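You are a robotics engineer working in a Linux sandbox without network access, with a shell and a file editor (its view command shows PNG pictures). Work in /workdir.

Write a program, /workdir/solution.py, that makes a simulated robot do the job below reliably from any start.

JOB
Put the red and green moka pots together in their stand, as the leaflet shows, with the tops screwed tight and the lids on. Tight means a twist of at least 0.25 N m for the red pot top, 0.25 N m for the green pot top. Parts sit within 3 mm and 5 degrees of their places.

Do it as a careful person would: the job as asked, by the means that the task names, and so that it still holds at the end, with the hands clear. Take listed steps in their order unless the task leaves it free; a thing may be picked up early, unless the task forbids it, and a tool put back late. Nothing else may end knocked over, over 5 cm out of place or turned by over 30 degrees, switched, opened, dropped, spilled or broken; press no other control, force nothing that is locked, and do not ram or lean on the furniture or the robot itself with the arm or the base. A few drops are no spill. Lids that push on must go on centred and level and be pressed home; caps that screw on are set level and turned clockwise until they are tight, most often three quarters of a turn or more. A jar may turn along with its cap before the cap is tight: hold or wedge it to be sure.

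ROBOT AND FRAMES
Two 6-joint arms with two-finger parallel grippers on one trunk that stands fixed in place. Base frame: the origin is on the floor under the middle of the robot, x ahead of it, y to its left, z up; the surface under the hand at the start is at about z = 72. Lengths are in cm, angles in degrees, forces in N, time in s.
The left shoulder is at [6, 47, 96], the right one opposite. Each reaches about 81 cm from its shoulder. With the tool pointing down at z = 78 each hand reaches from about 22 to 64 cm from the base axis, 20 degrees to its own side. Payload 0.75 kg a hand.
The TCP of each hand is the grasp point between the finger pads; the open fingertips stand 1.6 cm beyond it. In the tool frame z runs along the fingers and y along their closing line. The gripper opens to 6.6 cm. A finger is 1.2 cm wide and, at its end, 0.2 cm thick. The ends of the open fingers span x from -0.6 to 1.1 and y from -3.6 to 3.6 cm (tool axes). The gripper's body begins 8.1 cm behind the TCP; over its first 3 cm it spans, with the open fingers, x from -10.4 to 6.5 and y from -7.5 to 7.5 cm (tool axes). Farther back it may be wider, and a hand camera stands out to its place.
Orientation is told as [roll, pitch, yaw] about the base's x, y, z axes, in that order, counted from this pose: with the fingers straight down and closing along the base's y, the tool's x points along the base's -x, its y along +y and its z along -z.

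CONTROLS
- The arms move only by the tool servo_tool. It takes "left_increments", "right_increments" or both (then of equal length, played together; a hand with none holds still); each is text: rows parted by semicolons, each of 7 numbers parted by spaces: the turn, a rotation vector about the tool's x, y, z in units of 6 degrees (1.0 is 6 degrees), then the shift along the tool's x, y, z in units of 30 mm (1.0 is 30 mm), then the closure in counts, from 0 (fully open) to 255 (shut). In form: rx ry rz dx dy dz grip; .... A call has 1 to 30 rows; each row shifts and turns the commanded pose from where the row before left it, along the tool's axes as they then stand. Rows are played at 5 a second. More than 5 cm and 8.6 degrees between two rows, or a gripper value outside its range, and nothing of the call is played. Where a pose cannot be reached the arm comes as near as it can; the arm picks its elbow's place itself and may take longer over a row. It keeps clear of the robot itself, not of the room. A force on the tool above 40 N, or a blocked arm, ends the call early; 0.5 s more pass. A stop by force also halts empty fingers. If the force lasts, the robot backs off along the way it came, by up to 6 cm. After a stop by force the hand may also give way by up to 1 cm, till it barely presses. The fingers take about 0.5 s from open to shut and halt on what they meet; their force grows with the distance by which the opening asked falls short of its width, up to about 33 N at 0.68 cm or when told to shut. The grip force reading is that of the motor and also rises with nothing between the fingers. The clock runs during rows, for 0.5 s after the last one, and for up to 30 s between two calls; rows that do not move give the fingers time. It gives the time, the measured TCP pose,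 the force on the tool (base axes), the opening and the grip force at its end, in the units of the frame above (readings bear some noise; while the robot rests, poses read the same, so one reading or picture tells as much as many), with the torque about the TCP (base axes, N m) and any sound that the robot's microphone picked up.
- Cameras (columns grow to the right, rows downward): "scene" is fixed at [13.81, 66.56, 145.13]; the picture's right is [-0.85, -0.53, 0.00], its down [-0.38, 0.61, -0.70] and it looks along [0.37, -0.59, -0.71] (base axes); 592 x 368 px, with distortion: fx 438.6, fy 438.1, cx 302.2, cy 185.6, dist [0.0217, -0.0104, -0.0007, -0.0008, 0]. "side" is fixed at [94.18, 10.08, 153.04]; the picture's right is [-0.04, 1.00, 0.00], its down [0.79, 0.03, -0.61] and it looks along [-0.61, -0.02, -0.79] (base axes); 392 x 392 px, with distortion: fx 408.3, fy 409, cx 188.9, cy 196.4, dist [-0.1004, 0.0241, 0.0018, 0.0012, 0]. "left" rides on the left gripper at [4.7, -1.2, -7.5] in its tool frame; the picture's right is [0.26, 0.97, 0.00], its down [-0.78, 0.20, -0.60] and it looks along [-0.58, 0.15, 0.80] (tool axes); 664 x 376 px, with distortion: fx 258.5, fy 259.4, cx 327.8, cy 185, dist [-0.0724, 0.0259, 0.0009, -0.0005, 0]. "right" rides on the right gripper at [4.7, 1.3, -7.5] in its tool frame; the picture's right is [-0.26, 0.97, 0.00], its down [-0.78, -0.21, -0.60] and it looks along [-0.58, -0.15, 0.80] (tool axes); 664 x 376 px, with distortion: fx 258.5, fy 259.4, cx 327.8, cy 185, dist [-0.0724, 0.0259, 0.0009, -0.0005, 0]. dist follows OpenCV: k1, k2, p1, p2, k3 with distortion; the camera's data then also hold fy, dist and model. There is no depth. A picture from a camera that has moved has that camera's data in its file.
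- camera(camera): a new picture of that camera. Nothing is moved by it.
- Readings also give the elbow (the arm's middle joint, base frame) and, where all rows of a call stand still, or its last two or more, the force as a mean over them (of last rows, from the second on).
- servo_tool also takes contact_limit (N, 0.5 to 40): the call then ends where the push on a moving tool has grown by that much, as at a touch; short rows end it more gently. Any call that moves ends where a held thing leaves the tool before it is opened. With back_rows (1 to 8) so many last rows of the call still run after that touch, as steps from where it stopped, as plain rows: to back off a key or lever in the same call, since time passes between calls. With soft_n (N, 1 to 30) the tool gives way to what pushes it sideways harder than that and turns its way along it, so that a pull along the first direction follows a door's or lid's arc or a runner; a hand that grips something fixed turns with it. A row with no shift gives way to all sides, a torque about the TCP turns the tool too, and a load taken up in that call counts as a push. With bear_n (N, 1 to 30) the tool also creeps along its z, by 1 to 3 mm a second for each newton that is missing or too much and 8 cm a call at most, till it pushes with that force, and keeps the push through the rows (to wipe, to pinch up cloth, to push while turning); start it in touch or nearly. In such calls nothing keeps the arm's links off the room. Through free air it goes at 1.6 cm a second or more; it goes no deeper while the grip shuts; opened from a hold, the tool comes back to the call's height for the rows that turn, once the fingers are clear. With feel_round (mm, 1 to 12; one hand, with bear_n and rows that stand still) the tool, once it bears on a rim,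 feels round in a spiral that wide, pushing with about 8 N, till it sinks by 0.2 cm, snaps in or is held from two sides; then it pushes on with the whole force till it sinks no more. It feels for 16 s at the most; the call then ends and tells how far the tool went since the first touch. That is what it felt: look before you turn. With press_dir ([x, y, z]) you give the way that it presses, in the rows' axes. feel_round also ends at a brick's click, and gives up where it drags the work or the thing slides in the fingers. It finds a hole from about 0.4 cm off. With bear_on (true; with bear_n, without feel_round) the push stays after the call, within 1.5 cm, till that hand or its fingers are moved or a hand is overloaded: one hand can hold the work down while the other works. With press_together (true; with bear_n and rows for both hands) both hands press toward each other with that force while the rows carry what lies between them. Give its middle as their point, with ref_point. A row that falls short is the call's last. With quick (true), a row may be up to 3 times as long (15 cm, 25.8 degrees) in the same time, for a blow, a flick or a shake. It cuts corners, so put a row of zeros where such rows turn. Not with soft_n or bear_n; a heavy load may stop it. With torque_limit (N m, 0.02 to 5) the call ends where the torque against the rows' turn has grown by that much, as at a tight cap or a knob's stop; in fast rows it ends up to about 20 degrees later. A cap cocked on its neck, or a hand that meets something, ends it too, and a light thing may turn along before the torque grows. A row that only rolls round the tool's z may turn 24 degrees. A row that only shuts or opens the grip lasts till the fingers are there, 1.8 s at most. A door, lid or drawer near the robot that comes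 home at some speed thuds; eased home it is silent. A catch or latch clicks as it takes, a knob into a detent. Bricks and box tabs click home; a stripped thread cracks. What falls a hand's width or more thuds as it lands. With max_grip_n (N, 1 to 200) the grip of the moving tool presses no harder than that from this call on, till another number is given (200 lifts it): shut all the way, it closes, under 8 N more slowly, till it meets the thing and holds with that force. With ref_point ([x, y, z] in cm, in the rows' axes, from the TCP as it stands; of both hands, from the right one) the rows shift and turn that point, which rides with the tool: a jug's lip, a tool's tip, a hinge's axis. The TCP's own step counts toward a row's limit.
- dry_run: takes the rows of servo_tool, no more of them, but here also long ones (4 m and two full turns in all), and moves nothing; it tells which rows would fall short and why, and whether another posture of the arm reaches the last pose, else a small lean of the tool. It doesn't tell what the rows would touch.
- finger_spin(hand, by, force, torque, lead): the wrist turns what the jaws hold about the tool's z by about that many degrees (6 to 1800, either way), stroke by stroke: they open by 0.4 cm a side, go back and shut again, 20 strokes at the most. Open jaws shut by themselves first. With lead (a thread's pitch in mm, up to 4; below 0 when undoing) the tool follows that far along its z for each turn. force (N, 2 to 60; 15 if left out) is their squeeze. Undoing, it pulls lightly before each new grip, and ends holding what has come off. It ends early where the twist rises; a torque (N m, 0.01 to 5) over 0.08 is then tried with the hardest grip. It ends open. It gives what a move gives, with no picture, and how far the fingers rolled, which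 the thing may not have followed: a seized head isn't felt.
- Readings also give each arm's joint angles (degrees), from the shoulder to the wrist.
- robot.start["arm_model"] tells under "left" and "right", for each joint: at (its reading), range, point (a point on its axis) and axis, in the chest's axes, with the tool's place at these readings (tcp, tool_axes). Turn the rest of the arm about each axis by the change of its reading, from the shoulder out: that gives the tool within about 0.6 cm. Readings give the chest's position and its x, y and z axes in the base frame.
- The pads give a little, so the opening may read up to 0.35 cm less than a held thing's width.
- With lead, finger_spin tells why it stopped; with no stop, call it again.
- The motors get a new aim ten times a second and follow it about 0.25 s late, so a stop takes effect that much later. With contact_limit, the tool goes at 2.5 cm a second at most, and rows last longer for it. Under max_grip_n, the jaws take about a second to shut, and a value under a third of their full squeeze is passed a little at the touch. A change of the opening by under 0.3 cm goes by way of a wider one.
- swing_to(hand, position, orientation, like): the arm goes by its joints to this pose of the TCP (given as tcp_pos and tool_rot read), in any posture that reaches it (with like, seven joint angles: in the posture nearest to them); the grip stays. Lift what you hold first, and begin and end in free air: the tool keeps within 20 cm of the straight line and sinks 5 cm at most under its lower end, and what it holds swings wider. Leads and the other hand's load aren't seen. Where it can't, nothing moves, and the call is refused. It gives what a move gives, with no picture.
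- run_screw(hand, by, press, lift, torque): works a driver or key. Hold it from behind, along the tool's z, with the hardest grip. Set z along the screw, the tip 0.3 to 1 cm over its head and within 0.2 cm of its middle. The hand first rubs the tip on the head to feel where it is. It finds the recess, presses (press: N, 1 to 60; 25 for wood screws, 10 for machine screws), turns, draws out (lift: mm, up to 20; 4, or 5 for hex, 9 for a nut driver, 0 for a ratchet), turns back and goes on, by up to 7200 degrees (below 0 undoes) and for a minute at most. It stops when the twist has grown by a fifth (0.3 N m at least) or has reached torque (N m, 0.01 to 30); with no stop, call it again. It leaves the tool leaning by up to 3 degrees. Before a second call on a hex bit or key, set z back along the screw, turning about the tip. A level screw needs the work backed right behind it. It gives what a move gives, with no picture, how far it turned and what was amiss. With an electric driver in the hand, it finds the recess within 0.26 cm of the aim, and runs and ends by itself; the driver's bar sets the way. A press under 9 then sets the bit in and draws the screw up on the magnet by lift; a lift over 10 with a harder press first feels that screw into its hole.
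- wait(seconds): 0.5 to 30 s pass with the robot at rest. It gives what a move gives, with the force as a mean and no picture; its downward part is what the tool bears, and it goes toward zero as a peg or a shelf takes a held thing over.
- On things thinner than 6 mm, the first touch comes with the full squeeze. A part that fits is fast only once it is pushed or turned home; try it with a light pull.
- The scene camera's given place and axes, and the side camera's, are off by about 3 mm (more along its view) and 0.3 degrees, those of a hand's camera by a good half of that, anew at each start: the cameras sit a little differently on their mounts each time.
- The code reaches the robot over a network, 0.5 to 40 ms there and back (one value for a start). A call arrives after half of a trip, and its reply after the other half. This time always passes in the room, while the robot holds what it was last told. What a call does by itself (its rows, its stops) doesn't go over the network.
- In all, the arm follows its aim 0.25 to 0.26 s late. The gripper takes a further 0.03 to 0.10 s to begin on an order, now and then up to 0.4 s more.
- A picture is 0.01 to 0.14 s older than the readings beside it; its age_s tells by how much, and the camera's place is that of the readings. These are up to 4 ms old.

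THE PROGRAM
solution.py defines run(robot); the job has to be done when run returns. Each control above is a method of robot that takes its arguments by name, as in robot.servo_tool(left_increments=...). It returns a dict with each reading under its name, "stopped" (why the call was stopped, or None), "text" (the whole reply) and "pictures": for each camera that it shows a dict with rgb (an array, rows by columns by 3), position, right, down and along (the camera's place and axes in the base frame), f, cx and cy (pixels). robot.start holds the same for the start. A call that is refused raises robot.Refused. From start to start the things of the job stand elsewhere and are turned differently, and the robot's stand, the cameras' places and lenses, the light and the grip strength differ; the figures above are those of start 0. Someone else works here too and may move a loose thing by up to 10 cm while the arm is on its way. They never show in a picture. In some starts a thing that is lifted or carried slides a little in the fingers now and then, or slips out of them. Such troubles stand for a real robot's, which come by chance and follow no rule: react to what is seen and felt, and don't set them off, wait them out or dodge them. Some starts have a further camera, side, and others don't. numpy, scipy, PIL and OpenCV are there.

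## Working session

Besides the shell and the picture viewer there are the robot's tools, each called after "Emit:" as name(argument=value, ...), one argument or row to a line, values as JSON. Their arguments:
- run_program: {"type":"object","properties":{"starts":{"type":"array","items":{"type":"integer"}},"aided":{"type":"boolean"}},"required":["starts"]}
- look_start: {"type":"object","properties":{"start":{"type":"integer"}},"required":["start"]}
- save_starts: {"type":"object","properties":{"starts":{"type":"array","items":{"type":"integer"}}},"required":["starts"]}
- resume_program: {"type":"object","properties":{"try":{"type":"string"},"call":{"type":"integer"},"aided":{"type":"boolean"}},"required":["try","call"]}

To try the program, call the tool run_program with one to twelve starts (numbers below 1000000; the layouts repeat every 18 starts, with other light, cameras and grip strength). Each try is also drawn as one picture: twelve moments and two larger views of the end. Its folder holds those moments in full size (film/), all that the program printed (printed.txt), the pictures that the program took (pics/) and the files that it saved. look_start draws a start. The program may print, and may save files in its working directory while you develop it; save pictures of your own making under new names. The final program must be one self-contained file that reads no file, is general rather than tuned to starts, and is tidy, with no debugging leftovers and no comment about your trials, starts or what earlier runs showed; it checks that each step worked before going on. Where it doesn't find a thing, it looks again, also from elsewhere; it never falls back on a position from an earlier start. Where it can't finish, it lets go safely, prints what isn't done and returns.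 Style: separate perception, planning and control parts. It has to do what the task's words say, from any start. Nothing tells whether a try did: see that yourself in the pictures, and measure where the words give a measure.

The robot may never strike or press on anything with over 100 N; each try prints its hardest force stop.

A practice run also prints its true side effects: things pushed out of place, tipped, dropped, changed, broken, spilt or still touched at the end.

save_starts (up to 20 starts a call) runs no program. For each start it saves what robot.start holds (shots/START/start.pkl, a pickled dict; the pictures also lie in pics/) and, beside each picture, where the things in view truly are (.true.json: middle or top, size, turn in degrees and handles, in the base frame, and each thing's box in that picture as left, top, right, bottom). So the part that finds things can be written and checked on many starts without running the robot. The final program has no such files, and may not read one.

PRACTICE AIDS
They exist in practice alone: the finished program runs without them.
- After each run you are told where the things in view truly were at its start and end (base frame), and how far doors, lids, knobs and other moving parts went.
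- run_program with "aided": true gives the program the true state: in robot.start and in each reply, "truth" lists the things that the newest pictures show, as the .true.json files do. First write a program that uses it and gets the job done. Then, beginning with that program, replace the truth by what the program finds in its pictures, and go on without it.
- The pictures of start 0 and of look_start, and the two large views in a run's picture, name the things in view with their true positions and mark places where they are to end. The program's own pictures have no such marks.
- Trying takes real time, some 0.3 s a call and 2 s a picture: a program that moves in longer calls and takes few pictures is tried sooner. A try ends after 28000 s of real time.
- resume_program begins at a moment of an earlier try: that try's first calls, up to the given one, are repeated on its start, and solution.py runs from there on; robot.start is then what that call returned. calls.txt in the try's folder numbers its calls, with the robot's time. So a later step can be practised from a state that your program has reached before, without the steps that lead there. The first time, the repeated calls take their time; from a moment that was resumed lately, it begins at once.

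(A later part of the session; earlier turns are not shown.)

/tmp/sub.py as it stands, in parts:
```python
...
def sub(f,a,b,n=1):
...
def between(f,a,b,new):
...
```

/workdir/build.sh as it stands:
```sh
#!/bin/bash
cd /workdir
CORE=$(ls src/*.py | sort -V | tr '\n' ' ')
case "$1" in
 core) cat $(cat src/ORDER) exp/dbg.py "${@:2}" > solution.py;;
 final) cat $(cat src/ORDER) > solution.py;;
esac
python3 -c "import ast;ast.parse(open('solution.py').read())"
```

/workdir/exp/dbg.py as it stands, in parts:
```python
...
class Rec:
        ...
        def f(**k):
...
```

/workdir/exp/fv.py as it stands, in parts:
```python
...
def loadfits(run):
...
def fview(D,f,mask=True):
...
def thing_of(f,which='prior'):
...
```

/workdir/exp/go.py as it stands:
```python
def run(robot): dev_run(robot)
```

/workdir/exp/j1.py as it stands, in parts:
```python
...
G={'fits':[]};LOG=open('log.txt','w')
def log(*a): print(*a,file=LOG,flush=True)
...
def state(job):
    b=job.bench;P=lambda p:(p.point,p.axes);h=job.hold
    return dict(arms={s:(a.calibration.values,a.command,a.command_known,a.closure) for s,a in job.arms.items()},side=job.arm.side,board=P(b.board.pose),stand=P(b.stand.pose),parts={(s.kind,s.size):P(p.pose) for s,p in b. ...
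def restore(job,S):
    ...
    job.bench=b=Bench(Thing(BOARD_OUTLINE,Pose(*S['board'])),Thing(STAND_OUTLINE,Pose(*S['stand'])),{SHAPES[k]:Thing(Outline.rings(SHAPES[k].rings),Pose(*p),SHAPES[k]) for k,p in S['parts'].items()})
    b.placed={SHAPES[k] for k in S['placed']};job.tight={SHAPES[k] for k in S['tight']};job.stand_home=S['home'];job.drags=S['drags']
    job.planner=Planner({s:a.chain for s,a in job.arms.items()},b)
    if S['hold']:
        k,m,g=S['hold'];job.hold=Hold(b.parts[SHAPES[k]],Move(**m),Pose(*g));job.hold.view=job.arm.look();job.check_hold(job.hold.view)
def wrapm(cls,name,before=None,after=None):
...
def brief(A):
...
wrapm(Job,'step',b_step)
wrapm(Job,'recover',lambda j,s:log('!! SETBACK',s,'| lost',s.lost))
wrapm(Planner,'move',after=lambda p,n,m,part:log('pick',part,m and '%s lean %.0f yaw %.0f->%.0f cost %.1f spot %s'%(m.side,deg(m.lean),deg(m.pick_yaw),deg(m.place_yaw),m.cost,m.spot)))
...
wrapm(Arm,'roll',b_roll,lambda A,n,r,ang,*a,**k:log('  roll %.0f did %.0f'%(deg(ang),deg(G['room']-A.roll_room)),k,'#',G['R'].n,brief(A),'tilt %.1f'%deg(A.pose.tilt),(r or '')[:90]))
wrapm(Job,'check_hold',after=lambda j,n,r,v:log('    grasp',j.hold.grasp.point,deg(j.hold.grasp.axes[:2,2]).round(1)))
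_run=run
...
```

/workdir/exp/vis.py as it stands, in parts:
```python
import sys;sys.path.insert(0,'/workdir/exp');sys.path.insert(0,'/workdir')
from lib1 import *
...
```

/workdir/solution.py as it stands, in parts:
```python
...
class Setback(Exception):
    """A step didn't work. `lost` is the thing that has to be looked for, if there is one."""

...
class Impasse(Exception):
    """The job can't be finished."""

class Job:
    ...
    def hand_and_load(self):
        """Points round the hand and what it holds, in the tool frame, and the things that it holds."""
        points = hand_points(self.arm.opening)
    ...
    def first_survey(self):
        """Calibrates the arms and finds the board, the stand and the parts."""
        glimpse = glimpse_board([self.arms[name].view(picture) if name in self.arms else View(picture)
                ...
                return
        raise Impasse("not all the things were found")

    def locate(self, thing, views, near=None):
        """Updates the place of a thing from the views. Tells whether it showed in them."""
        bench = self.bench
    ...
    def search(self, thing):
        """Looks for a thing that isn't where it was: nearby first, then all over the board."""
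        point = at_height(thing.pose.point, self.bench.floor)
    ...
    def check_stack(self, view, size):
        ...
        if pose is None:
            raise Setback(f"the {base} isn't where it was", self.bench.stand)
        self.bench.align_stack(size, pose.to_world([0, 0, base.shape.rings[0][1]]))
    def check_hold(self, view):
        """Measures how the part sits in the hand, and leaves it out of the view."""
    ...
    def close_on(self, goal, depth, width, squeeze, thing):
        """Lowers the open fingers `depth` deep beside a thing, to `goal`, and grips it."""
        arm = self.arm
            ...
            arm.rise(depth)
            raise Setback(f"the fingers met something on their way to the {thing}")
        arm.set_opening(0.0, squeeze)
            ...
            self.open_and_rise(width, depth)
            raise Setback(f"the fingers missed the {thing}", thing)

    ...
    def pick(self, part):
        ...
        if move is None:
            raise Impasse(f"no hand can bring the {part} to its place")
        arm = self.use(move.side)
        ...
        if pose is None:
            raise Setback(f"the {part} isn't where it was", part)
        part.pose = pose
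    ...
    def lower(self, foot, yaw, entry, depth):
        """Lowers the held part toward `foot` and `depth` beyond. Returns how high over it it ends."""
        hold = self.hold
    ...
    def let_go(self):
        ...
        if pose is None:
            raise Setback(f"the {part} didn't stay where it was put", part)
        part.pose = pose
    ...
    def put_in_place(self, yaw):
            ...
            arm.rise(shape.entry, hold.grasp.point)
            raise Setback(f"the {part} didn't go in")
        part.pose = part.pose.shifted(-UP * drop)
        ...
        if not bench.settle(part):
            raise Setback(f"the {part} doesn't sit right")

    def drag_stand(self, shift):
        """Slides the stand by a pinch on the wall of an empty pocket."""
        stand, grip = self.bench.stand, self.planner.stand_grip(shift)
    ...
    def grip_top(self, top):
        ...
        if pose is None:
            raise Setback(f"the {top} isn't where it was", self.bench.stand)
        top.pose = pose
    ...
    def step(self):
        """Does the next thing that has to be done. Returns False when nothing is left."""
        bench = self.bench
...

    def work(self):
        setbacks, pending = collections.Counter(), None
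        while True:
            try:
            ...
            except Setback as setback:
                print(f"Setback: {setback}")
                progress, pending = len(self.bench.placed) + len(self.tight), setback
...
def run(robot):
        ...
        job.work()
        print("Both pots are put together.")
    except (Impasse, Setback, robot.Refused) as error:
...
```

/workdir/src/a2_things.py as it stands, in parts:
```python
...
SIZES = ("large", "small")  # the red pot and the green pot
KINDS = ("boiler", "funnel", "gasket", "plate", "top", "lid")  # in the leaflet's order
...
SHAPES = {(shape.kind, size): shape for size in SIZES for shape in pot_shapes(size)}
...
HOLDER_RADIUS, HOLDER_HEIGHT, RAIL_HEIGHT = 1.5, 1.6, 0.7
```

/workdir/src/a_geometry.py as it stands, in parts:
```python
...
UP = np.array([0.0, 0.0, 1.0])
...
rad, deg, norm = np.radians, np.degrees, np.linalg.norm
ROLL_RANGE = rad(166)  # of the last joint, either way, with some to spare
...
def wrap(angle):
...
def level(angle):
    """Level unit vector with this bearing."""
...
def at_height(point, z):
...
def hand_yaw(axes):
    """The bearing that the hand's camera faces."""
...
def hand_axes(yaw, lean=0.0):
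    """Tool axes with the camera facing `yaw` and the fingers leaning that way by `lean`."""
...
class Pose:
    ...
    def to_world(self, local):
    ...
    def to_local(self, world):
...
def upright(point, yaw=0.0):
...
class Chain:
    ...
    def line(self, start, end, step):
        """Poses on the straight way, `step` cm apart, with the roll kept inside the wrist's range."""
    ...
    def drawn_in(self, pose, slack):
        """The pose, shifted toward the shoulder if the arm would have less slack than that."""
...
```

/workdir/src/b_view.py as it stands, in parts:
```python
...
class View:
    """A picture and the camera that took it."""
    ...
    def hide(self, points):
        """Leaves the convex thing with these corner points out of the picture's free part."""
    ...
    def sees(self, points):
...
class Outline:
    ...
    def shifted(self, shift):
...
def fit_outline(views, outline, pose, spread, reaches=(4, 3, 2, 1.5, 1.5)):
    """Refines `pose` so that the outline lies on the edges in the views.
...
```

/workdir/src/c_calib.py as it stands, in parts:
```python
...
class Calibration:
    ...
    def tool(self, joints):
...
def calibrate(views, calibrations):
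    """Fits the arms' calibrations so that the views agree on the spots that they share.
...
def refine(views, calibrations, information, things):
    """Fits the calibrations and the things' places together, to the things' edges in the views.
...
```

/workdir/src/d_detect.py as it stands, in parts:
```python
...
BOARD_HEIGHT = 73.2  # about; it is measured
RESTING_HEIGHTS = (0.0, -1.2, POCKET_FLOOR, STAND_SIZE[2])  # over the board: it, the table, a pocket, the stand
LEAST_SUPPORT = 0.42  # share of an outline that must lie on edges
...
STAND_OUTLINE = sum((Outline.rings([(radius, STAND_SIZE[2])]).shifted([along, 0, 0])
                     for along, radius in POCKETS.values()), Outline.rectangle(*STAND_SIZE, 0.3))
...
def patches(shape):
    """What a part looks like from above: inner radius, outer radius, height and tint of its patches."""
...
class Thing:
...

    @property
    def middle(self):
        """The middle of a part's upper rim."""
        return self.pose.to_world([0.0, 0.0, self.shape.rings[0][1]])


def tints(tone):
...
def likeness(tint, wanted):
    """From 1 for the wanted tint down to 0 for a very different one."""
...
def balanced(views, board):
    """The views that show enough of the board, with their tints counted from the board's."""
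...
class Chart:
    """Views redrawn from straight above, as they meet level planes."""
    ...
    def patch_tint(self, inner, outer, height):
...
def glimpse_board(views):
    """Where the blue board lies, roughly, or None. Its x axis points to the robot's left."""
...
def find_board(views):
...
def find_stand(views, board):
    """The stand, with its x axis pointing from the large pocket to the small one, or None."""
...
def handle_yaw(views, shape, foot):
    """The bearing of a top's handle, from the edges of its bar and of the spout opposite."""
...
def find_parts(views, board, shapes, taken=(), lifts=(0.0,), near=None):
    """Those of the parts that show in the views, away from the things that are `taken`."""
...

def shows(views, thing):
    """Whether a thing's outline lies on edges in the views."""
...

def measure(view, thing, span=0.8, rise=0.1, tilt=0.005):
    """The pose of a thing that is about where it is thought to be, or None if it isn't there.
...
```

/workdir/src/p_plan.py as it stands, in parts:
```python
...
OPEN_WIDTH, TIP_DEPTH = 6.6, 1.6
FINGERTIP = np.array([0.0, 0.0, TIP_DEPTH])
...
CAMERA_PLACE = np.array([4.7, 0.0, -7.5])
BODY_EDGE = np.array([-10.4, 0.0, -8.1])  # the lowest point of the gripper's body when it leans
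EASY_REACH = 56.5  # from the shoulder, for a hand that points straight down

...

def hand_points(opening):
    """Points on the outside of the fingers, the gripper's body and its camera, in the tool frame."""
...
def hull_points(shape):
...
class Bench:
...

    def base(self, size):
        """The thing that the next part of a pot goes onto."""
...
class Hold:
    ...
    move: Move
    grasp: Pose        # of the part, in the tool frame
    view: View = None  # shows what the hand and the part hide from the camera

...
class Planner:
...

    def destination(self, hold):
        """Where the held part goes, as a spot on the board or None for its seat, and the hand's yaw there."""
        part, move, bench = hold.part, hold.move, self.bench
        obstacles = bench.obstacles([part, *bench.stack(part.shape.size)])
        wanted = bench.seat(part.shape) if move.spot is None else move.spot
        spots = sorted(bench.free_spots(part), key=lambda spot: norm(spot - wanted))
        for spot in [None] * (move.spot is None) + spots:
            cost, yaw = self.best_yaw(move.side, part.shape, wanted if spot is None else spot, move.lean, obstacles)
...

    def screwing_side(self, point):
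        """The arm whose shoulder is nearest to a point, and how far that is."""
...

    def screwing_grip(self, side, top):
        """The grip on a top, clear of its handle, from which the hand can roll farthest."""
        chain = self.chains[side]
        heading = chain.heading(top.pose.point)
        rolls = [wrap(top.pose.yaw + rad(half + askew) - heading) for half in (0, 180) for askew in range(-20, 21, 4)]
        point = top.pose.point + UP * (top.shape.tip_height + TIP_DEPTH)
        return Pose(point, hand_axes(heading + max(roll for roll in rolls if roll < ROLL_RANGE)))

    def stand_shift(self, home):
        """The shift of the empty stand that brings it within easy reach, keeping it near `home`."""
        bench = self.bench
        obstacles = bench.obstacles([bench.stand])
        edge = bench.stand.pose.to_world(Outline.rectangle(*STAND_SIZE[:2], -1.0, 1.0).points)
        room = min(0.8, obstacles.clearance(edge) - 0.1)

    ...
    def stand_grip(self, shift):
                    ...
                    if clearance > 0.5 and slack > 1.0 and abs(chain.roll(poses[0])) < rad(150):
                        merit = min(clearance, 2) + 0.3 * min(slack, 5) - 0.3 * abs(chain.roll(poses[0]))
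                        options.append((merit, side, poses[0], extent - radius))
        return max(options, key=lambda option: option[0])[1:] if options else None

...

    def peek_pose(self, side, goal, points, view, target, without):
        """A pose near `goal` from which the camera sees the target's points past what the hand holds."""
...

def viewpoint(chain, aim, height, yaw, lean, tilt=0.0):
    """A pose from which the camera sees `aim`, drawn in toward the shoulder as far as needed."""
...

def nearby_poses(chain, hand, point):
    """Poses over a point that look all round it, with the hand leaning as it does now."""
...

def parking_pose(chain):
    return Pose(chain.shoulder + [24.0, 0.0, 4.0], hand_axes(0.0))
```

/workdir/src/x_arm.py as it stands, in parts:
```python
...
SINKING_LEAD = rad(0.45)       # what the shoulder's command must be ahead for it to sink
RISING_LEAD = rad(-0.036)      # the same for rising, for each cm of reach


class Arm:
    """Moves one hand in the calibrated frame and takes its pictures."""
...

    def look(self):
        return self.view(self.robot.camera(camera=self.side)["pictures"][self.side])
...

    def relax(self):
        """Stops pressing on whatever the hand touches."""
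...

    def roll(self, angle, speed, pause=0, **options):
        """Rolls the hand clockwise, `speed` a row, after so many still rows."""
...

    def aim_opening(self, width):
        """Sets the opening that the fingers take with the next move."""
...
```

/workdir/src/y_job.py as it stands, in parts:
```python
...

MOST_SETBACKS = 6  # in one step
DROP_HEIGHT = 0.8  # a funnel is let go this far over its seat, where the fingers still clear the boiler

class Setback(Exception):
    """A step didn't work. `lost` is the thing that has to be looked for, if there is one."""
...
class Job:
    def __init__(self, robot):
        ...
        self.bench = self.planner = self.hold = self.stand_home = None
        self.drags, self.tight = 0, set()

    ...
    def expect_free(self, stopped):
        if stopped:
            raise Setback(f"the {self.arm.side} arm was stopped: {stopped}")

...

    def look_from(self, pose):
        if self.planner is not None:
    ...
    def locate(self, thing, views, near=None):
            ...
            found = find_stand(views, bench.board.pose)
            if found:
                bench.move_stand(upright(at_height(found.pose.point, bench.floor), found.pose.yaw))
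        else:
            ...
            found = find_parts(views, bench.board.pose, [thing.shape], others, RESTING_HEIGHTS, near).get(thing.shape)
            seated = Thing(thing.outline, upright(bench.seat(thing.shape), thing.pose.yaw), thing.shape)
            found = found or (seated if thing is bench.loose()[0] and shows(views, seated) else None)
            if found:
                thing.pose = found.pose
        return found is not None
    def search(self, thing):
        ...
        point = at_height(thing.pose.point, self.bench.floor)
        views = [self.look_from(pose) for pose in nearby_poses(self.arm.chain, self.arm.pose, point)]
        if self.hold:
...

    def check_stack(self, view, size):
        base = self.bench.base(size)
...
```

View /workdir/v/m.png

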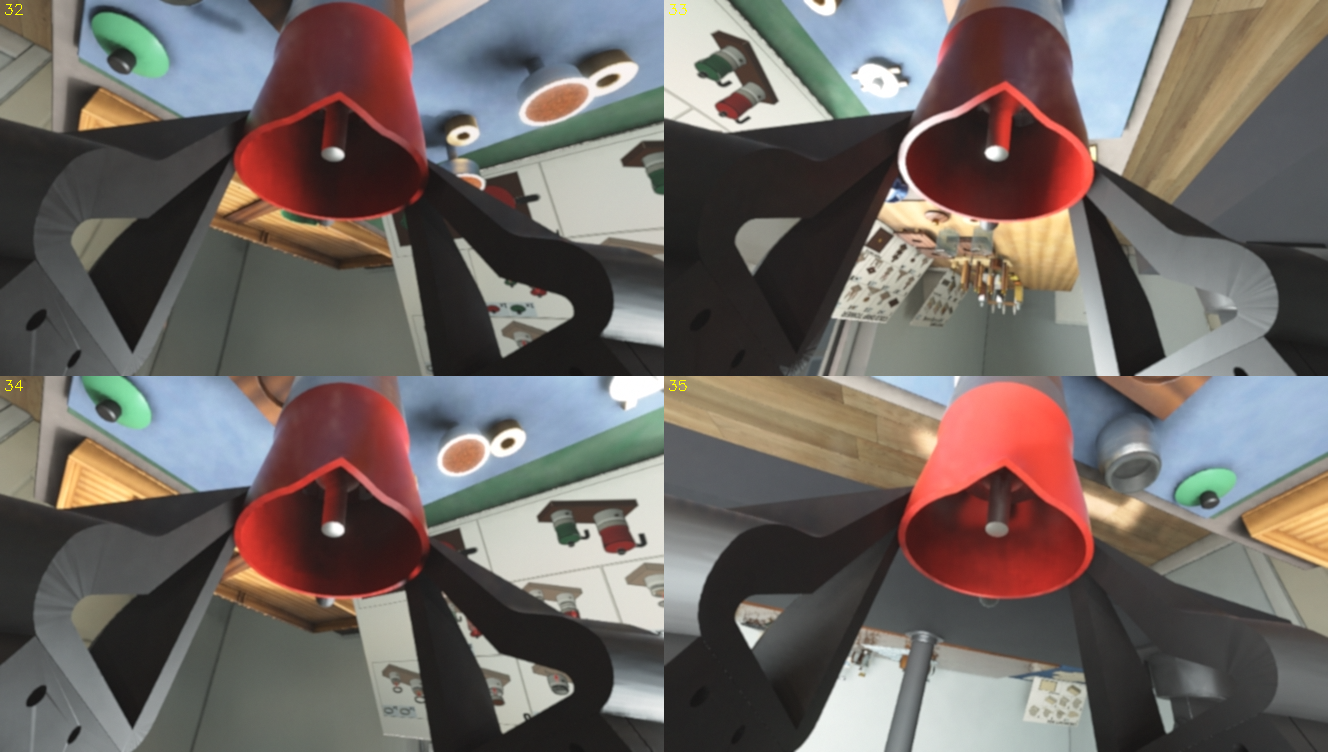

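```bash
cd /workdir && cat exp/sub.py && cat > /tmp/e1.py <<'E'
import sys;sys.path.insert(0,'/workdir/exp')
from sub import *
X='/workdir/src/x_arm.py';P='/workdir/src/p_plan.py';J='/workdir/src/y_job.py';D='/workdir/src/d_detect.py'
sub(X,'''RISING_LEAD = rad(-0.036)      # the same for rising, for each cm of reach
''','''RISING_LEAD = rad(-0.036)      # the same for rising, for each cm of reach
COMPLIANCE = rad([0, 1 / 250, 1 / 450, 0, 0, 0])  # of the joints that press down, for each N cm
FREE_PUSH = 4.0                # N that the joints' friction shows while the hand sinks
''')
between(X,'''    def roll(self, angle, speed''','''    def aim_opening''','''    def roll(self, angle, rest=0, **options):
        """Rolls the hand clockwise."""
        steps = np.linspace(0, angle, math.ceil(angle / rad(7.9)) + 1)[1:]
        commands = [self.command - [0, 0, 0, 0, 0, step] for step in steps]
        return self.play(commands + commands[-1:] * rest, **options) if commands else None

''')
sub(X,'''    def relax(self):''','''    def press(self, force):
        """Presses straight down with about this force, until the hand is relaxed or stopped."""
        for _ in range(8):
            missing = min(force + FREE_PUSH - self.push, 9.0)
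            if missing < 1.0 or self.play([self.command - missing * COMPLIANCE * self.chain.state(self.joints)[1][2]]):
                return

    def relax(self):''')
sub(X,'''    def look(self):''','''    @property
    def twist(self):
        """The torque against a clockwise roll, with the joints' friction in it."""
        return self.read("moment")[2]

    def look(self):''')

sub(P,'''EASY_REACH = 56.5''','''SCREWING_DEPTH = 5.15  # of the fingertips under a top's rim, so that the step in the fingers bears on it
EASY_REACH = 56.5''')
between(P,'''    def screwing_grip(self''','''    def stand_shift''','''    def screwing_grip(self, side, top):
        """The grip on a top, clear of its handle, from which the hand can roll farthest."""
        chain = self.chains[side]
        heading = chain.heading(top.pose.point)
        rolls = [wrap(top.pose.yaw + rad(half + askew) - heading) for half in (0, 180) for askew in range(-28, 29, 4)]
        point = top.pose.point + UP * (top.shape.height - SCREWING_DEPTH + TIP_DEPTH)
        return Pose(point, hand_axes(heading + max(roll for roll in rolls if roll < ROLL_RANGE)))

    def handle_turn(self, top):
        """How far a pot must turn clockwise for its handle to point as in the leaflet."""
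        angle = (top.pose.yaw - self.bench.stand.pose.yaw - np.pi) % (2 * np.pi)
        return angle if abs(wrap(angle)) > rad(10) else 0.0

''')
between(P,'''def nearby_poses''','''def parking_pose''','''def search_poses(chain, middle, view):
    """A few poses from which the camera, hindered as it is in `view`, sees all round a point."""
    area = middle + np.array([(x, y, 0) for x in range(-12, 13, 2) for y in range(-12, 13, 2) if math.hypot(x, y) < 13])
    aims = [middle] + [middle + 7.0 * level(angle) for angle in rad([0, 90, 180, 270])]
    options = [viewpoint(chain, aim, 20.0, yaw, lean)
               for aim in aims for yaw in range(-120, 121, 40) for lean in (-20, -5, 10)]
    rays = [pose.to_world(CAMERA_PLACE) - area for pose in options]
    merits = np.array([view.sees(view.tool.to_world(pose.to_local(area))) * (ray[:, 2] / norm(ray, axis=1)) ** 3
                       for pose, ray in zip(options, rays)])
    wanted, poses = np.ones(len(area)), []
    for _ in range(4):
        best = np.argmax(merits @ wanted)
        wanted, merits[best] = wanted * (1 - 0.8 * merits[best]), 0.0
        poses.append(options[best])
    return sorted(poses, key=chain.roll)


''')
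sub(P,'''        wanted = bench.seat(part.shape) if move.spot is None else move.spot
        spots = sorted(bench.free_spots(part), key=lambda spot: norm(spot - wanted))
        for spot in [None] * (move.spot is None) + spots:''','''        wanted = bench.seat(part.shape) if move.spot is None else move.spot
        spots = sorted(bench.free_spots(part), key=lambda spot: norm(spot - wanted))
        for spot in [None] * (seated and move.spot is None and part is bench.loose()[0]) + spots:''')
sub(P,'''    def destination(self, hold):
        """Where the held part goes, as a spot on the board or None for its seat, and the hand's yaw there."""''',
'''    def destination(self, hold, seated=True):
        """Where the held part goes, as a spot on the board or None for its seat, and the hand's yaw there."""''')

between(D,'''def shows(views''','''def measure(''','''def shows(views, board, part):
    """Whether the views show a part at its place, by its edges and its colour."""
    inner, outer, height, tint = patches(part.shape)[0]
    chart = Chart(balanced(views, board), part.pose.point, (4, 4), 0.125)
    fit = fit_outline(views, part.outline, part.pose, [0.2, 0.2, 0.1, 0.01, 0.01, 1e-3], (2, 1.5))
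    return (fit.support > LEAST_SUPPORT and bool(chart.views)
            and likeness(chart.patch_tint(inner, outer, height)[32, 32], tint) > 0.45)


''')

between(J,'''MOST_SETBACKS = 6''','''class Setback''','''MOST_SETBACKS, MOST_STROKES = 6, 8  # in one step, and on one top
DROP_HEIGHT = 0.8  # a funnel is let go this far over its seat, where the fingers still clear the boiler
RUNNING_PRESS, TIGHTENING_PRESS = 11.0, 21.0  # N on a top; they keep the boiler from turning along
SEATED_TWIST, TIGHT_TWIST = 0.12, 0.42  # N m; the second has the wrist's friction and a margin in it


''')
sub(J,'self.drags, self.tight = 0, set()','self.drags, self.tight, self.aimed = 0, set(), set()')
sub(J,'''        if stopped:
            raise Setback(f"the {self.arm.side} arm was stopped: {stopped}")''','''        if self.hold and self.arm.opening < 0.6 * self.hold.part.shape.held_width:
            self.hold.part.pose = self.arm.pose @ self.hold.grasp
            raise Setback(f"the {self.hold.part} slipped out of the fingers", self.hold.part)
        if stopped:
            raise Setback(f"the {self.arm.side} arm was stopped: {stopped}")''')
between(J,'''            seated = Thing(thing.outline''','''            if found:
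                thing.pose''','''            seated = Thing(thing.outline, upright(bench.seat(thing.shape), thing.pose.yaw), thing.shape)
            if not found and norm((thing.pose.point - seated.pose.point)[:2]) < 3 and shows(views, bench.board.pose, seated):
                found = seated
''')
between(J,'''        views = [self.look_from(pose) for pose in nearby_poses''','''    def check_stack''','''        views = [self.look_past_load(pose) for pose in search_poses(self.arm.chain, point, self.look_past_load())]
        if self.locate(thing, views, point):
            return
        for shift in SURVEY_SHIFTS:
            if self.locate(thing, self.look_over_board(self.bench.board.pose.point + shift)):
                return
        raise Impasse(f"the {thing} can't be found")

    def check_stand(self, view):
        """Measures the stand, if enough of it is in view, and returns how far it has moved."""
        stand = self.bench.stand
        for shape in self.bench.placed:
            view.hide(self.bench.parts[shape].pose.to_world(hull_points(shape)))
        if view.sees(stand.pose.to_world(stand.outline.points)).mean() < 0.13:
            return 0.0
        pose = measure(view, stand)
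        if pose is None:
            raise Setback("the stand isn't where it was", stand)
        shift = norm((pose.point - stand.pose.point)[:2])
        self.bench.move_stand(upright(at_height(pose.point, self.bench.floor), pose.yaw))
        return shift

''')
print(open(J).read().count('look_from'))
E
python3 /tmp/e1.py
```

```text
import os
os.chdir('/workdir')
def sub(f,a,b,n=1):
    s=open(f).read(); assert s.count(a)>=1,(f,a); open(f,'w').write(s.replace(a,b) if n==0 else s.replace(a,b,n))
def between(f,a,b,new):
    s=open(f).read(); i=s.index(a); j=s.index(b,i) if b else len(s); open(f,'w').write(s[:i]+new+s[j:])
4
```

```bash
cd /workdir && cat > src/y_job.py <<'E'
# ======================================================================================
# Control: the job
# ======================================================================================

MOST_SETBACKS, MOST_STROKES = 6, 8  # in one step, and on one top
DROP_HEIGHT = 0.8  # a funnel is let go this far over its seat, where the fingers still clear the boiler
RUNNING_PRESS, TIGHTENING_PRESS = 11.0, 21.0  # N on a top; they keep the boiler from turning along
SEATED_TWIST, TIGHT_TWIST = 0.12, 0.42  # N m; the second has the wrist's friction and a margin in it


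class Setback(Exception):
    """A step didn't work. `lost` is the thing that has to be looked for, if there is one."""

    def __init__(self, text, lost=None):
        super().__init__(text)
        self.lost = lost


class Impasse(Exception):
    """The job can't be finished."""


class Job:
    def __init__(self, robot):
        self.readings = dict(robot.start)
        self.arms = {side: Arm(robot, self.readings, side) for side in ("left", "right")}
        self.arm = self.arms["right"]  # the one that is out over the board
        self.bench = self.planner = self.hold = self.stand_home = None
        self.drags, self.tight, self.aimed, self.inspected = 0, set(), set(), False

    # ---------------------------------------------------------------------------- moving

    def hand_and_load(self):
        """Points round the hand and what it holds, in the tool frame, and the things that it holds."""
        points = hand_points(self.arm.opening)
        if self.hold is None:
            return points, []
        return np.vstack([points, self.hold.grasp.to_world(hull_points(self.hold.part.shape))]), [self.hold.part]

    def check_move(self, stopped):
        hold = self.hold
        if hold and self.arm.opening < 0.5 * hold.part.shape.held_width:
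            hold.part.pose, self.hold = self.arm.pose @ hold.grasp, None
            raise Setback(f"the {hold.part} slipped out of the fingers", hold.part)
        if stopped:
            raise Setback(f"the {self.arm.side} arm was stopped: {stopped}")

    def travel(self, goal):
        arm = self.arm
        if self.planner is None:
            poses = arm.chain.line(arm.pose, goal, 4.0)
        else:
            poses = self.planner.route(arm.side, arm.pose, goal, *self.hand_and_load())
        self.check_move(arm.follow(poses, rest=1))

    def park(self):
        self.travel(parking_pose(self.arm.chain))

    def use(self, side):
        if side != self.arm.side:
            self.park()
            self.arm = self.arms[side]
        return self.arm

    def look_from(self, pose):
        if self.planner is not None:
            pose = self.arm.chain.drawn_in(self.planner.raised(pose, *self.hand_and_load()), 1.0)
        self.travel(pose)
        return self.arm.look()

    def look_past_load(self, pose):
        view = self.look_from(pose)
        if self.hold:
            view.hide((view.tool @ self.hold.grasp).to_world(hull_points(self.hold.part.shape)))
        return view

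    # --------------------------------------------------------------------------- finding

    def look_over_board(self, middle):
        sides = [self.arm.side] + [side for side in self.arms if side != self.arm.side and not self.hold]
        return [self.look_past_load(pose) for side in sides for pose in survey_poses(self.use(side).chain, middle)]

    def first_survey(self):
        """Calibrates the arms and finds the board, the stand and the parts."""
        glimpse = glimpse_board([self.arms[name].view(picture) if name in self.arms else View(picture)
                                 for name, picture in self.readings["pictures"].items()])
        middle = np.array([45.0, 0.0, BOARD_HEIGHT]) if glimpse is None else glimpse.point
        calibrations = {side: arm.calibration for side, arm in self.arms.items()}
        self.use("left")
        views = []
        for shift in SURVEY_SHIFTS:
            views += self.look_over_board(middle + shift)
            information = calibrate(views, calibrations)
            board = find_board(views)
            stand = board and find_stand(views, board.pose)
            if stand is None:
                continue
            board.pose.point[2], middle = stand.pose.point[2], board.pose.point
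            parts = find_parts(views, board.pose, list(SHAPES.values()))
            if len(parts) == len(SHAPES):
                refine(views, calibrations, information, [stand, *parts.values()])
                board.pose.point[2] = stand.pose.point[2]
                self.bench, self.stand_home = Bench(board, stand, parts), stand.pose.point
                self.planner = Planner({side: arm.chain for side, arm in self.arms.items()}, self.bench)
                return
        raise Impasse("not all the things were found")

    def locate(self, thing, views, near=None):
        """Updates the place of a thing from the views. Tells whether it showed in them."""
        bench, board = self.bench, self.bench.board.pose
        if thing is bench.stand:
            found = find_stand(views, board)
            if found:
                bench.move_stand(upright(at_height(found.pose.point, bench.floor), found.pose.yaw))
            return found is not None
        others = [part for part in bench.parts.values() if part is not thing]
        found = find_parts(views, board, [thing.shape], others, RESTING_HEIGHTS, near).get(thing.shape)
        seated = replace(thing, pose=upright(bench.seat(thing.shape), thing.pose.yaw))
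        if not found and norm((thing.pose.point - seated.pose.point)[:2]) < 3.0 and shows(views, board, seated):
            found = seated
        if found:
            thing.pose = found.pose
        return found is not None

    def search(self, thing):
        """Looks for a thing that isn't where it was: nearby first, then all over the board."""
        point = at_height(thing.pose.point, self.bench.floor)
        poses = search_poses(self.arm.chain, point, self.hold.view if self.hold else self.arm.look())
        if self.locate(thing, [self.look_past_load(pose) for pose in poses], point):
            return
        for shift in SURVEY_SHIFTS[:2]:
            if self.locate(thing, self.look_over_board(self.bench.board.pose.point + shift)):
                return
        raise Impasse(f"the {thing} can't be found")

    def measure_stand(self, view):
        """Updates the stand's place. Tells whether it showed there, or None if it is hardly in view."""
        stand = self.bench.stand
        for shape in self.bench.placed:
            view.hide(self.bench.parts[shape].pose.to_world(hull_points(shape)))
        if view.sees(stand.pose.to_world(stand.outline.points)).mean() < 0.12:
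            return None
        pose = measure(view, stand)
        if pose is not None:
            stand.pose = upright(at_height(pose.point, self.bench.floor), pose.yaw)
        return pose is not None

    def check_stand(self, view):
        if self.measure_stand(view) is False:
            raise Setback("the stand isn't where it was", self.bench.stand)

    def measure_base(self, view, size):
        """Updates the place of the thing that the next part of a pot goes onto. Tells whether it showed."""
        base = self.bench.base(size)
        if base is self.bench.stand:
            return bool(self.measure_stand(view))
        pose = measure(view, base)
        if pose is not None:
            self.bench.align_stack(size, replace(base, pose=pose).middle)
        return pose is not None

    def measure_hold(self, view):
        """Updates how the part sits in the hand, and leaves it out of the view. Tells whether it showed."""
        part = self.hold.part
        part.pose = view.tool @ self.hold.grasp
        pose = measure(view, part, span=0.6, rise=0.3, tilt=0.03)
        if pose is not None:
            part.pose, self.hold.grasp = pose, view.tool.inverse @ pose
        view.hide(part.pose.to_world(hull_points(part.shape)))
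        return pose is not None

    # ------------------------------------------------------------------ picking and placing

    def close_on(self, goal, depth, width, squeeze, thing):
        """Lowers the open fingers `depth` deep beside a thing, to `goal`, and grips it."""
        arm = self.arm
        room = np.clip((arm.opening - width) / 4, 0.1, 0.2)
        self.check_move(arm.move(goal.shifted(UP * (depth + 0.9)), 0.7, fine=True))
        arm.settle(goal, FINGERTIP, within=0.7 * room)
        if arm.sink(goal, FINGERTIP, within=room, step=0.4) > 0.35:
            arm.rise(depth)
            raise Setback(f"the fingers met something on their way to the {thing}")
        arm.set_opening(0.0, squeeze)
        if abs(arm.opening - width) > 0.45:
            self.open_and_rise(width, depth)
            raise Setback(f"the fingers missed the {thing}", thing)

    def open_and_rise(self, width, depth):
        self.hold = None
        self.arm.relax()
        self.arm.set_opening(open_width(width))
        self.arm.rise(depth + 0.3, FINGERTIP)

    def pick(self, part):
        """Takes a part, unless it turns out to sit in its place."""
        shape, move = part.shape, self.planner.move(part)
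        if move is None:
            raise Impasse(f"no hand can bring the {part} to its place")
        arm = self.use(move.side)
        arm.aim_opening(open_width(shape.held_width))
        self.travel(hand_pose(shape, part.pose.point + UP * look_height(shape), move.pick_yaw, move.lean))
        pose = measure(arm.look(), part, tilt=0.02)
        if pose is None:
            raise Setback(f"the {part} isn't where it was", part)
        part.pose = pose
        if self.bench.settle(part):
            return
        foot = pose.to_world([0, 0, shape.held_height]) - UP * shape.held_height
        self.close_on(hand_pose(shape, foot, move.pick_yaw, move.lean), shape.overlap, shape.held_width,
                      shape.squeeze, part)
        self.hold = Hold(part, move, arm.pose.inverse @ pose, arm.look())
        self.measure_hold(self.hold.view)
        self.check_move(arm.rise(HOLDER_HEIGHT + 0.2 if shape.kind == "funnel" else 0.7, self.hold.grasp.point))

    def put(self):
        yaw = self.planner.seating_yaw(self.hold)
        if yaw is None:
            self.put_aside()
        else:
            self.put_in_place(yaw)

    def lower(self, foot, yaw, entry, depth):
        """Lowers the held part toward `foot` and `depth` beyond. Returns how high over it it ends."""
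        hold, shape = self.hold, self.hold.part.shape
        goal = hold.hand_pose(foot, yaw)
        fitting = hold.grasp.to_world([0, 0, shape.height if shape.kind == "funnel" else 0.0])
        self.travel(goal.shifted(UP * (entry + 1.1)))
        self.arm.settle(goal, fitting)
        gap = self.arm.sink(goal.shifted(-UP * depth), fitting) - depth
        self.check_move(None)
        hold.part.pose = self.arm.pose @ hold.grasp
        return gap

    def let_go(self):
        """Lets go of the held part and measures where it then lies."""
        part, arm = self.hold.part, self.arm
        self.open_and_rise(part.shape.held_width, part.shape.overlap)
        self.check_move(arm.move(arm.pose.shifted(UP * 2.5), 1.0, fine=True, rest=1))
        pose = measure(arm.look(), part, rise=0.3, tilt=0.05)
        if pose is None:
            raise Setback(f"the {part} didn't stay where it was put", part)
        part.pose = pose

    def put_aside(self):
        """Sets the held part down on a free spot of the board."""
        hold = self.hold
        place = self.planner.resting_place(hold)
        if place is None:
            raise Impasse(f"there is no room to set the {hold.part} down")
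        spot, yaw = place
        self.measure_hold(self.look_from(hold.hand_pose(spot + UP * 3.0, yaw)))
        self.lower(spot, yaw, 0.3, 0.6)
        self.let_go()

    def line_up(self, yaw):
        """Measures the held part and the thing that it goes onto, in one picture."""
        hold, bench = self.hold, self.bench
        shape, base = hold.part.shape, bench.base(hold.part.shape.size)
        points, load = self.hand_and_load()
        above = self.planner.raised(hold.hand_pose(bench.seat(shape), yaw), points, load)
        for pose in self.planner.peek_poses(self.arm.side, above, points, hold.view, base, load):
            self.travel(pose)
            view = self.arm.look()
            held = self.measure_hold(view)
            if held and self.measure_base(view, shape.size):
                return
        if held:
            raise Setback(f"the {base} isn't where it was", bench.stand)
        raise Setback(f"the {hold.part} isn't in the hand as it was", hold.part)

    def put_in_place(self, yaw):
        hold, arm, bench = self.hold, self.arm, self.bench
        part, shape = hold.part, hold.part.shape
        self.line_up(yaw)
        drop = DROP_HEIGHT * (shape.kind == "funnel")
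        gap = self.lower(bench.seat(shape) + UP * drop, yaw, shape.entry - drop, 0.0 if drop else 0.6)
        if not -0.45 < gap < 0.15 + shape.entry / 2:
            arm.rise(shape.entry, hold.grasp.point)
            raise Setback(f"the {part} didn't go in")
        if drop:  # no touch tells that the boiler is under it
            self.check_stand(self.look_past_load())
            part.pose = part.pose.shifted(-UP * drop)
        if shape.kind == "lid":
            arm.press(8.0)
        self.let_go()
        if not bench.settle(part):
            raise Setback(f"the {part} doesn't sit right")

    def drag_stand(self, shift):
        """Slides the stand by a pinch on the wall of an empty pocket."""
        stand, grip = self.bench.stand, self.planner.stand_grip(shift)
        if grip is None:
            self.drags += 1
            return
        side, goal, width = grip
        local = stand.pose.inverse @ goal
        arm = self.use(side)
        arm.aim_opening(open_width(width))
        self.check_stand(self.look_from(goal.shifted(UP * 7.0)))
        self.close_on(stand.pose @ local, 0.7, width, 20, stand)
        self.drags += 1
        start = arm.pose
        for share in (0.5, 1.0):
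            if arm.move(start.shifted(shift * share), 0.5, fine=True):
                break
        self.bench.move_stand(stand.pose.shifted(at_height(arm.pose.point - start.point, 0.0)))
        self.open_and_rise(width, 0.7)
        self.check_stand(self.look_from(arm.pose.shifted(UP * 6.0)))

    # -------------------------------------------------------------------------- screwing

    def look_at_top(self, top):
        """Measures where a top sits on its boiler, and where its handle points."""
        shape, arm = top.shape, self.use(self.planner.screwing_side(top.pose.point)[0])
        arm.aim_opening(OPEN_WIDTH)
        view = self.look_from(self.planner.screwing_grip(arm.side, top).shifted(UP * (SCREWING_DEPTH + 2.0)))
        pose = measure(view, top, rise=0.3, tilt=0.02)
        if pose is None:
            raise Setback(f"the {top} isn't where it was", self.bench.stand)
        middle = replace(top, pose=pose).middle
        top.pose = upright(at_height(middle, pose.point[2]), handle_yaw([view], shape, middle - UP * shape.height))
        self.bench.align_stack(shape.size, middle)

    def tighten(self, press):
        """Turns the gripped top as far as the wrist allows. Tells whether it came tight."""
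        arm = self.arm
        arm.press(press)
        if not arm.roll(arm.roll_room, torque_limit=SEATED_TWIST):
            return False
        arm.press(TIGHTENING_PRESS)
        for _ in range(min(10, int(arm.roll_room / rad(7)))):
            if arm.roll(rad(7), rest=2):
                break
            if arm.twist > TIGHT_TWIST:
                return True
        return False

    def screw(self, top):
        """Screws a top tight, stroke by stroke, and then turns the pot so that its handle points the right way."""
        shape, width = top.shape, top.shape.held_width - 0.3
        for stroke in range(MOST_STROKES):
            self.look_at_top(top)
            if shape in self.tight and not self.planner.handle_turn(top):
                self.aimed.add(shape)
                return
            arm = self.arm
            self.close_on(self.planner.screwing_grip(arm.side, top), SCREWING_DEPTH, width, 200, self.bench.stand)
            grasp = arm.pose.inverse @ top.pose
            if shape not in self.tight and self.tighten(RUNNING_PRESS if stroke < 3 else TIGHTENING_PRESS):
                self.tight.add(shape)
            if shape in self.tight:
                arm.relax()
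                arm.roll(min(self.planner.handle_turn(replace(top, pose=arm.pose @ grasp)), arm.roll_room))
            top.pose = upright(top.pose.point, (arm.pose @ grasp).yaw)
            self.open_and_rise(width, SCREWING_DEPTH)
        raise Impasse(f"the {top} doesn't come tight")

    # ----------------------------------------------------------------------- the whole job

    def step(self):
        """Does the next thing that has to be done. Returns False when nothing is left."""
        bench = self.bench
        tops = [bench.parts[shape] for shape in bench.placed - self.aimed if shape.kind == "top"]
        if self.hold:
            self.put()
        elif tops:
            self.screw(tops[0])
        elif not bench.placed and self.drags < 2 and (shift := self.planner.stand_shift(self.stand_home)).any():
            self.drag_stand(shift)
        elif bench.loose():
            self.pick(bench.loose()[0])
        elif not self.inspected:
            self.inspected = True
            for size in SIZES:
                bench.doubt(size)
        else:
            return False
        return True

    def recover(self, setback, count):
        """Gets ready to try again after the `count`th setback in a step."""
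        if self.hold and setback.lost is self.hold.part:
            self.put_aside()
        elif setback.lost:
            self.search(setback.lost)
        if self.hold and count % 2 == 0:
            self.bench.doubt(self.hold.part.shape.size)

    def work(self):
        counts, pending = collections.Counter(), None
        while True:
            try:
                if pending:
                    self.recover(*pending)
                    pending = None
                if not self.step():
                    return
            except Setback as setback:
                print(f"Setback: {setback}")
                progress = len(self.bench.placed) + len(self.aimed)
                counts[progress] += 1
                pending = setback, counts[progress]
                if counts[progress] > MOST_SETBACKS:
                    raise Impasse(str(setback)) from setback

    def left_undone(self):
        """What isn't done yet, in words."""
        placed = self.bench.placed if self.bench else set()
        return ([f"the {shape} isn't in its place" for shape in SHAPES.values() if shape not in placed]
                + [f"the {shape} isn't tight" for shape in placed - self.tight if shape.kind == "top"])


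def run(robot):
    job = Job(robot)
    for task in (job.do, job.free_hand, job.park):
        try:
            task()
        except (Impasse, Setback, robot.Refused) as error:
            print(f"Stopped: {error}")
    undone = job.left_undone()
    print("Not done: " + "; ".join(undone) if undone else "Both pots are put together.")
E
cat > /tmp/e2.py <<'E'
import sys;sys.path.insert(0,'/workdir/exp')
from sub import *
X='/workdir/src/x_arm.py';P='/workdir/src/p_plan.py';J='/workdir/src/y_job.py';D='/workdir/src/d_detect.py'
sub(J,'''    def look_past_load(self, pose):
        view = self.look_from(pose)
''','''    def look_past_load(self, pose=None):
        view = self.arm.look() if pose is None else self.look_from(pose)
''')
sub(J,'''self.hold.view if self.hold else self.arm.look())''','self.look_past_load())')
sub(J,'''    def work(self):
        counts''','''    def work(self):
        self.first_survey()
        counts''')
sub(J,'job.do,','job.work,')
sub(J,'''    def left_undone''','''    def free_hand(self):
        if self.hold:
            self.put_aside()

    def left_undone''')
between(P,'''    def destination(''','''    def screwing_side''','''    def holding_yaw(self, hold, foot):
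        """The hand's yaw for setting the held part down at `foot`, or None if it can't."""
        obstacles = self.bench.obstacles([hold.part, *self.bench.stack(hold.part.shape.size)])
        cost, yaw = self.best_yaw(hold.move.side, hold.part.shape, foot, hold.move.lean, obstacles)
        return yaw if np.isfinite(cost) else None

    def seating_yaw(self, hold):
        """The hand's yaw for setting the held part in its place, or None if it has to go elsewhere first."""
        if hold.move.spot is None and self.bench.is_due(hold.part):
            return self.holding_yaw(hold, self.bench.seat(hold.part.shape))
        return None

    def resting_place(self, hold):
        """A spot on the board for the held part and the hand's yaw there, or None."""
        wanted = hold.part.pose.point if hold.move.spot is None else hold.move.spot
        for spot in sorted(self.bench.free_spots(hold.part), key=lambda spot: norm((spot - wanted)[:2])):
            if (yaw := self.holding_yaw(hold, spot)) is not None:
                return spot, yaw
        return None

''')
between(P,'''    def peek_pose(''','''def viewpoint''','''    def peek_poses(self, side, goal, points, view, target, without):
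        """A pose on either side of `goal` from which the camera sees the target past what the hand holds."""
        chain, edges = self.chains[side], target.pose.to_world(target.outline.points)

        def option(back, aside):
            shift = aside * goal.axes[:, 1] - back * level(hand_yaw(goal.axes))
            pose = chain.drawn_in(self.raised(goal.shifted(shift), points, without), 1.0)
            seen = view.sees(view.tool.to_world(pose.to_local(edges))).mean()
            return 0.03 * norm(pose.point - goal.point) - seen, pose

        best = [min((option(back, sign * aside) for back in (-3, -1.5, 0, 1.5) for aside in (0, 5, 6.5, 8)), key=cost_of)
                for sign in (1, -1)]
        return [pose for _, pose in sorted(best, key=cost_of)]


''')
sub(P,'''def hand_points(opening):''','''def cost_of(option):
    return option[0]


def hand_points(opening):''')
sub(P,'''    def base(self, size):''','''    def is_due(self, part):
        """Whether a part is the next one of its pot."""
        return KINDS.index(part.shape.kind) == len(self.stack(part.shape.size))

    def doubt(self, size):
        """Has the uppermost part of a pot looked at again. A top stays: it has caught on its boiler."""
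        self.placed -= {part.shape for part in self.stack(size)[-1:] if part.shape.kind != "top"}

    def base(self, size):''')
sub(P,'''    grasp: Pose        # of the part, in the tool frame
    view: View = None  # shows''','''    grasp: Pose  # of the part, in the tool frame
    view: View   # shows''')
sub(P,'return max(options, key=lambda option: option[0])[1:] if options else None','return min(options, key=cost_of)[1:] if options else None')
sub(P,'''merit = min(clearance, 2) + 0.3 * min(slack, 5) - 0.3 * abs(chain.roll(poses[0]))
                        options.append((merit,''','''cost = 0.3 * abs(chain.roll(poses[0])) - min(clearance, 2) - 0.3 * min(slack, 5)
                        options.append((cost,''')
W='/workdir/exp/j1.py'
sub(W,"tight=[(s.kind,s.size) for s in job.tight],","tight=[(s.kind,s.size) for s in job.tight],aimed=[(s.kind,s.size) for s in job.aimed],")
sub(W,"job.stand_home=S['home']","job.aimed={SHAPES[k] for k in S.get('aimed',[])};job.stand_home=S['home']")
sub(W,"job.hold=Hold(b.parts[SHAPES[k]],Move(**m),Pose(*g));job.hold.view=job.arm.look();job.check_hold(job.hold.view)","job.hold=Hold(b.parts[SHAPES[k]],Move(**m),Pose(*g),job.arm.look());job.measure_hold(job.hold.view)")
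sub(W,"lambda j,s:log('!! SETBACK'","lambda j,s,c:log('!! SETBACK',c")
sub(W,"wrapm(Job,'check_hold'","wrapm(Arm,'press',after=lambda A,n,r,f:log('  press',f,G['R'].n-n,brief(A),'tilt %.1f'%deg(A.pose.tilt)))\nwrapm(Job,'measure_hold'")
E
python3 /tmp/e2.py; ./build.sh core exp/j1.py exp/go.py; grep -n "peek_pose\b\|destination\|nearby_poses\|check_hold\|expect_free" src/*.py exp/plan.py
```

```text
(no output)
```

```bash
cd /workdir && cat > /tmp/e3.py <<'E'
import sys;sys.path.insert(0,'/workdir/exp')
from sub import *
J='/workdir/src/y_job.py'
sub(J,'SCREWING_DEPTH, width, 200, self.bench.stand)','SCREWING_DEPTH, width, 200, top)')
sub(J,'''raise Setback(f"the {top} isn't where it was", self.bench.stand)''','''raise Setback(f"the {top} isn't where it was", top)''')
sub(J,'''            self.search(setback.lost)
''','''            self.search(self.bench.stand if setback.lost.shape in self.bench.placed else setback.lost)
''')
E
python3 /tmp/e3.py; ./build.sh core exp/j1.py exp/go.py; cd exp; cat > q4.py <<'E'
from fv import *
import time
D=loadfits('023_start2');f=[f for f in D['fits'] if f['pic']==31][0];v=fview(D,f);t=thing_of(f,'fit');v.hide(t.pose.to_world(hull_points(t.shape)))
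rd=dict(D['log'][31]['read'],arm_model=D['model']);A=Arm(None,rd,'left')
t0=time.time();mid=np.array([40.6,-.4,73.1]);ps=search_poses(A.chain,mid,v);print(time.time()-t0)
for p in ps: print(p.point,deg(hand_yaw(p.axes)),deg(p.tilt),v.sees(v.tool.to_world(p.to_local(upright(mid,rad(85)).to_world(STAND_OUTLINE.points)))).mean())
E
python3 q4.py
```

```text
0.04436922073364258
[36.89 -3.13 93.1 ] -177.5349416500992 19.999999999999993 0.36
[36.4   1.97 93.1 ] -139.77965134609497 5.000000000000283 0.15466666666666667
[39.31  9.16 93.1 ] -9.413892018866727 19.999999999999993 0.23733333333333334
[34.41  1.02 93.1 ] 60.22034865390501 19.999999999999993 0.528
```

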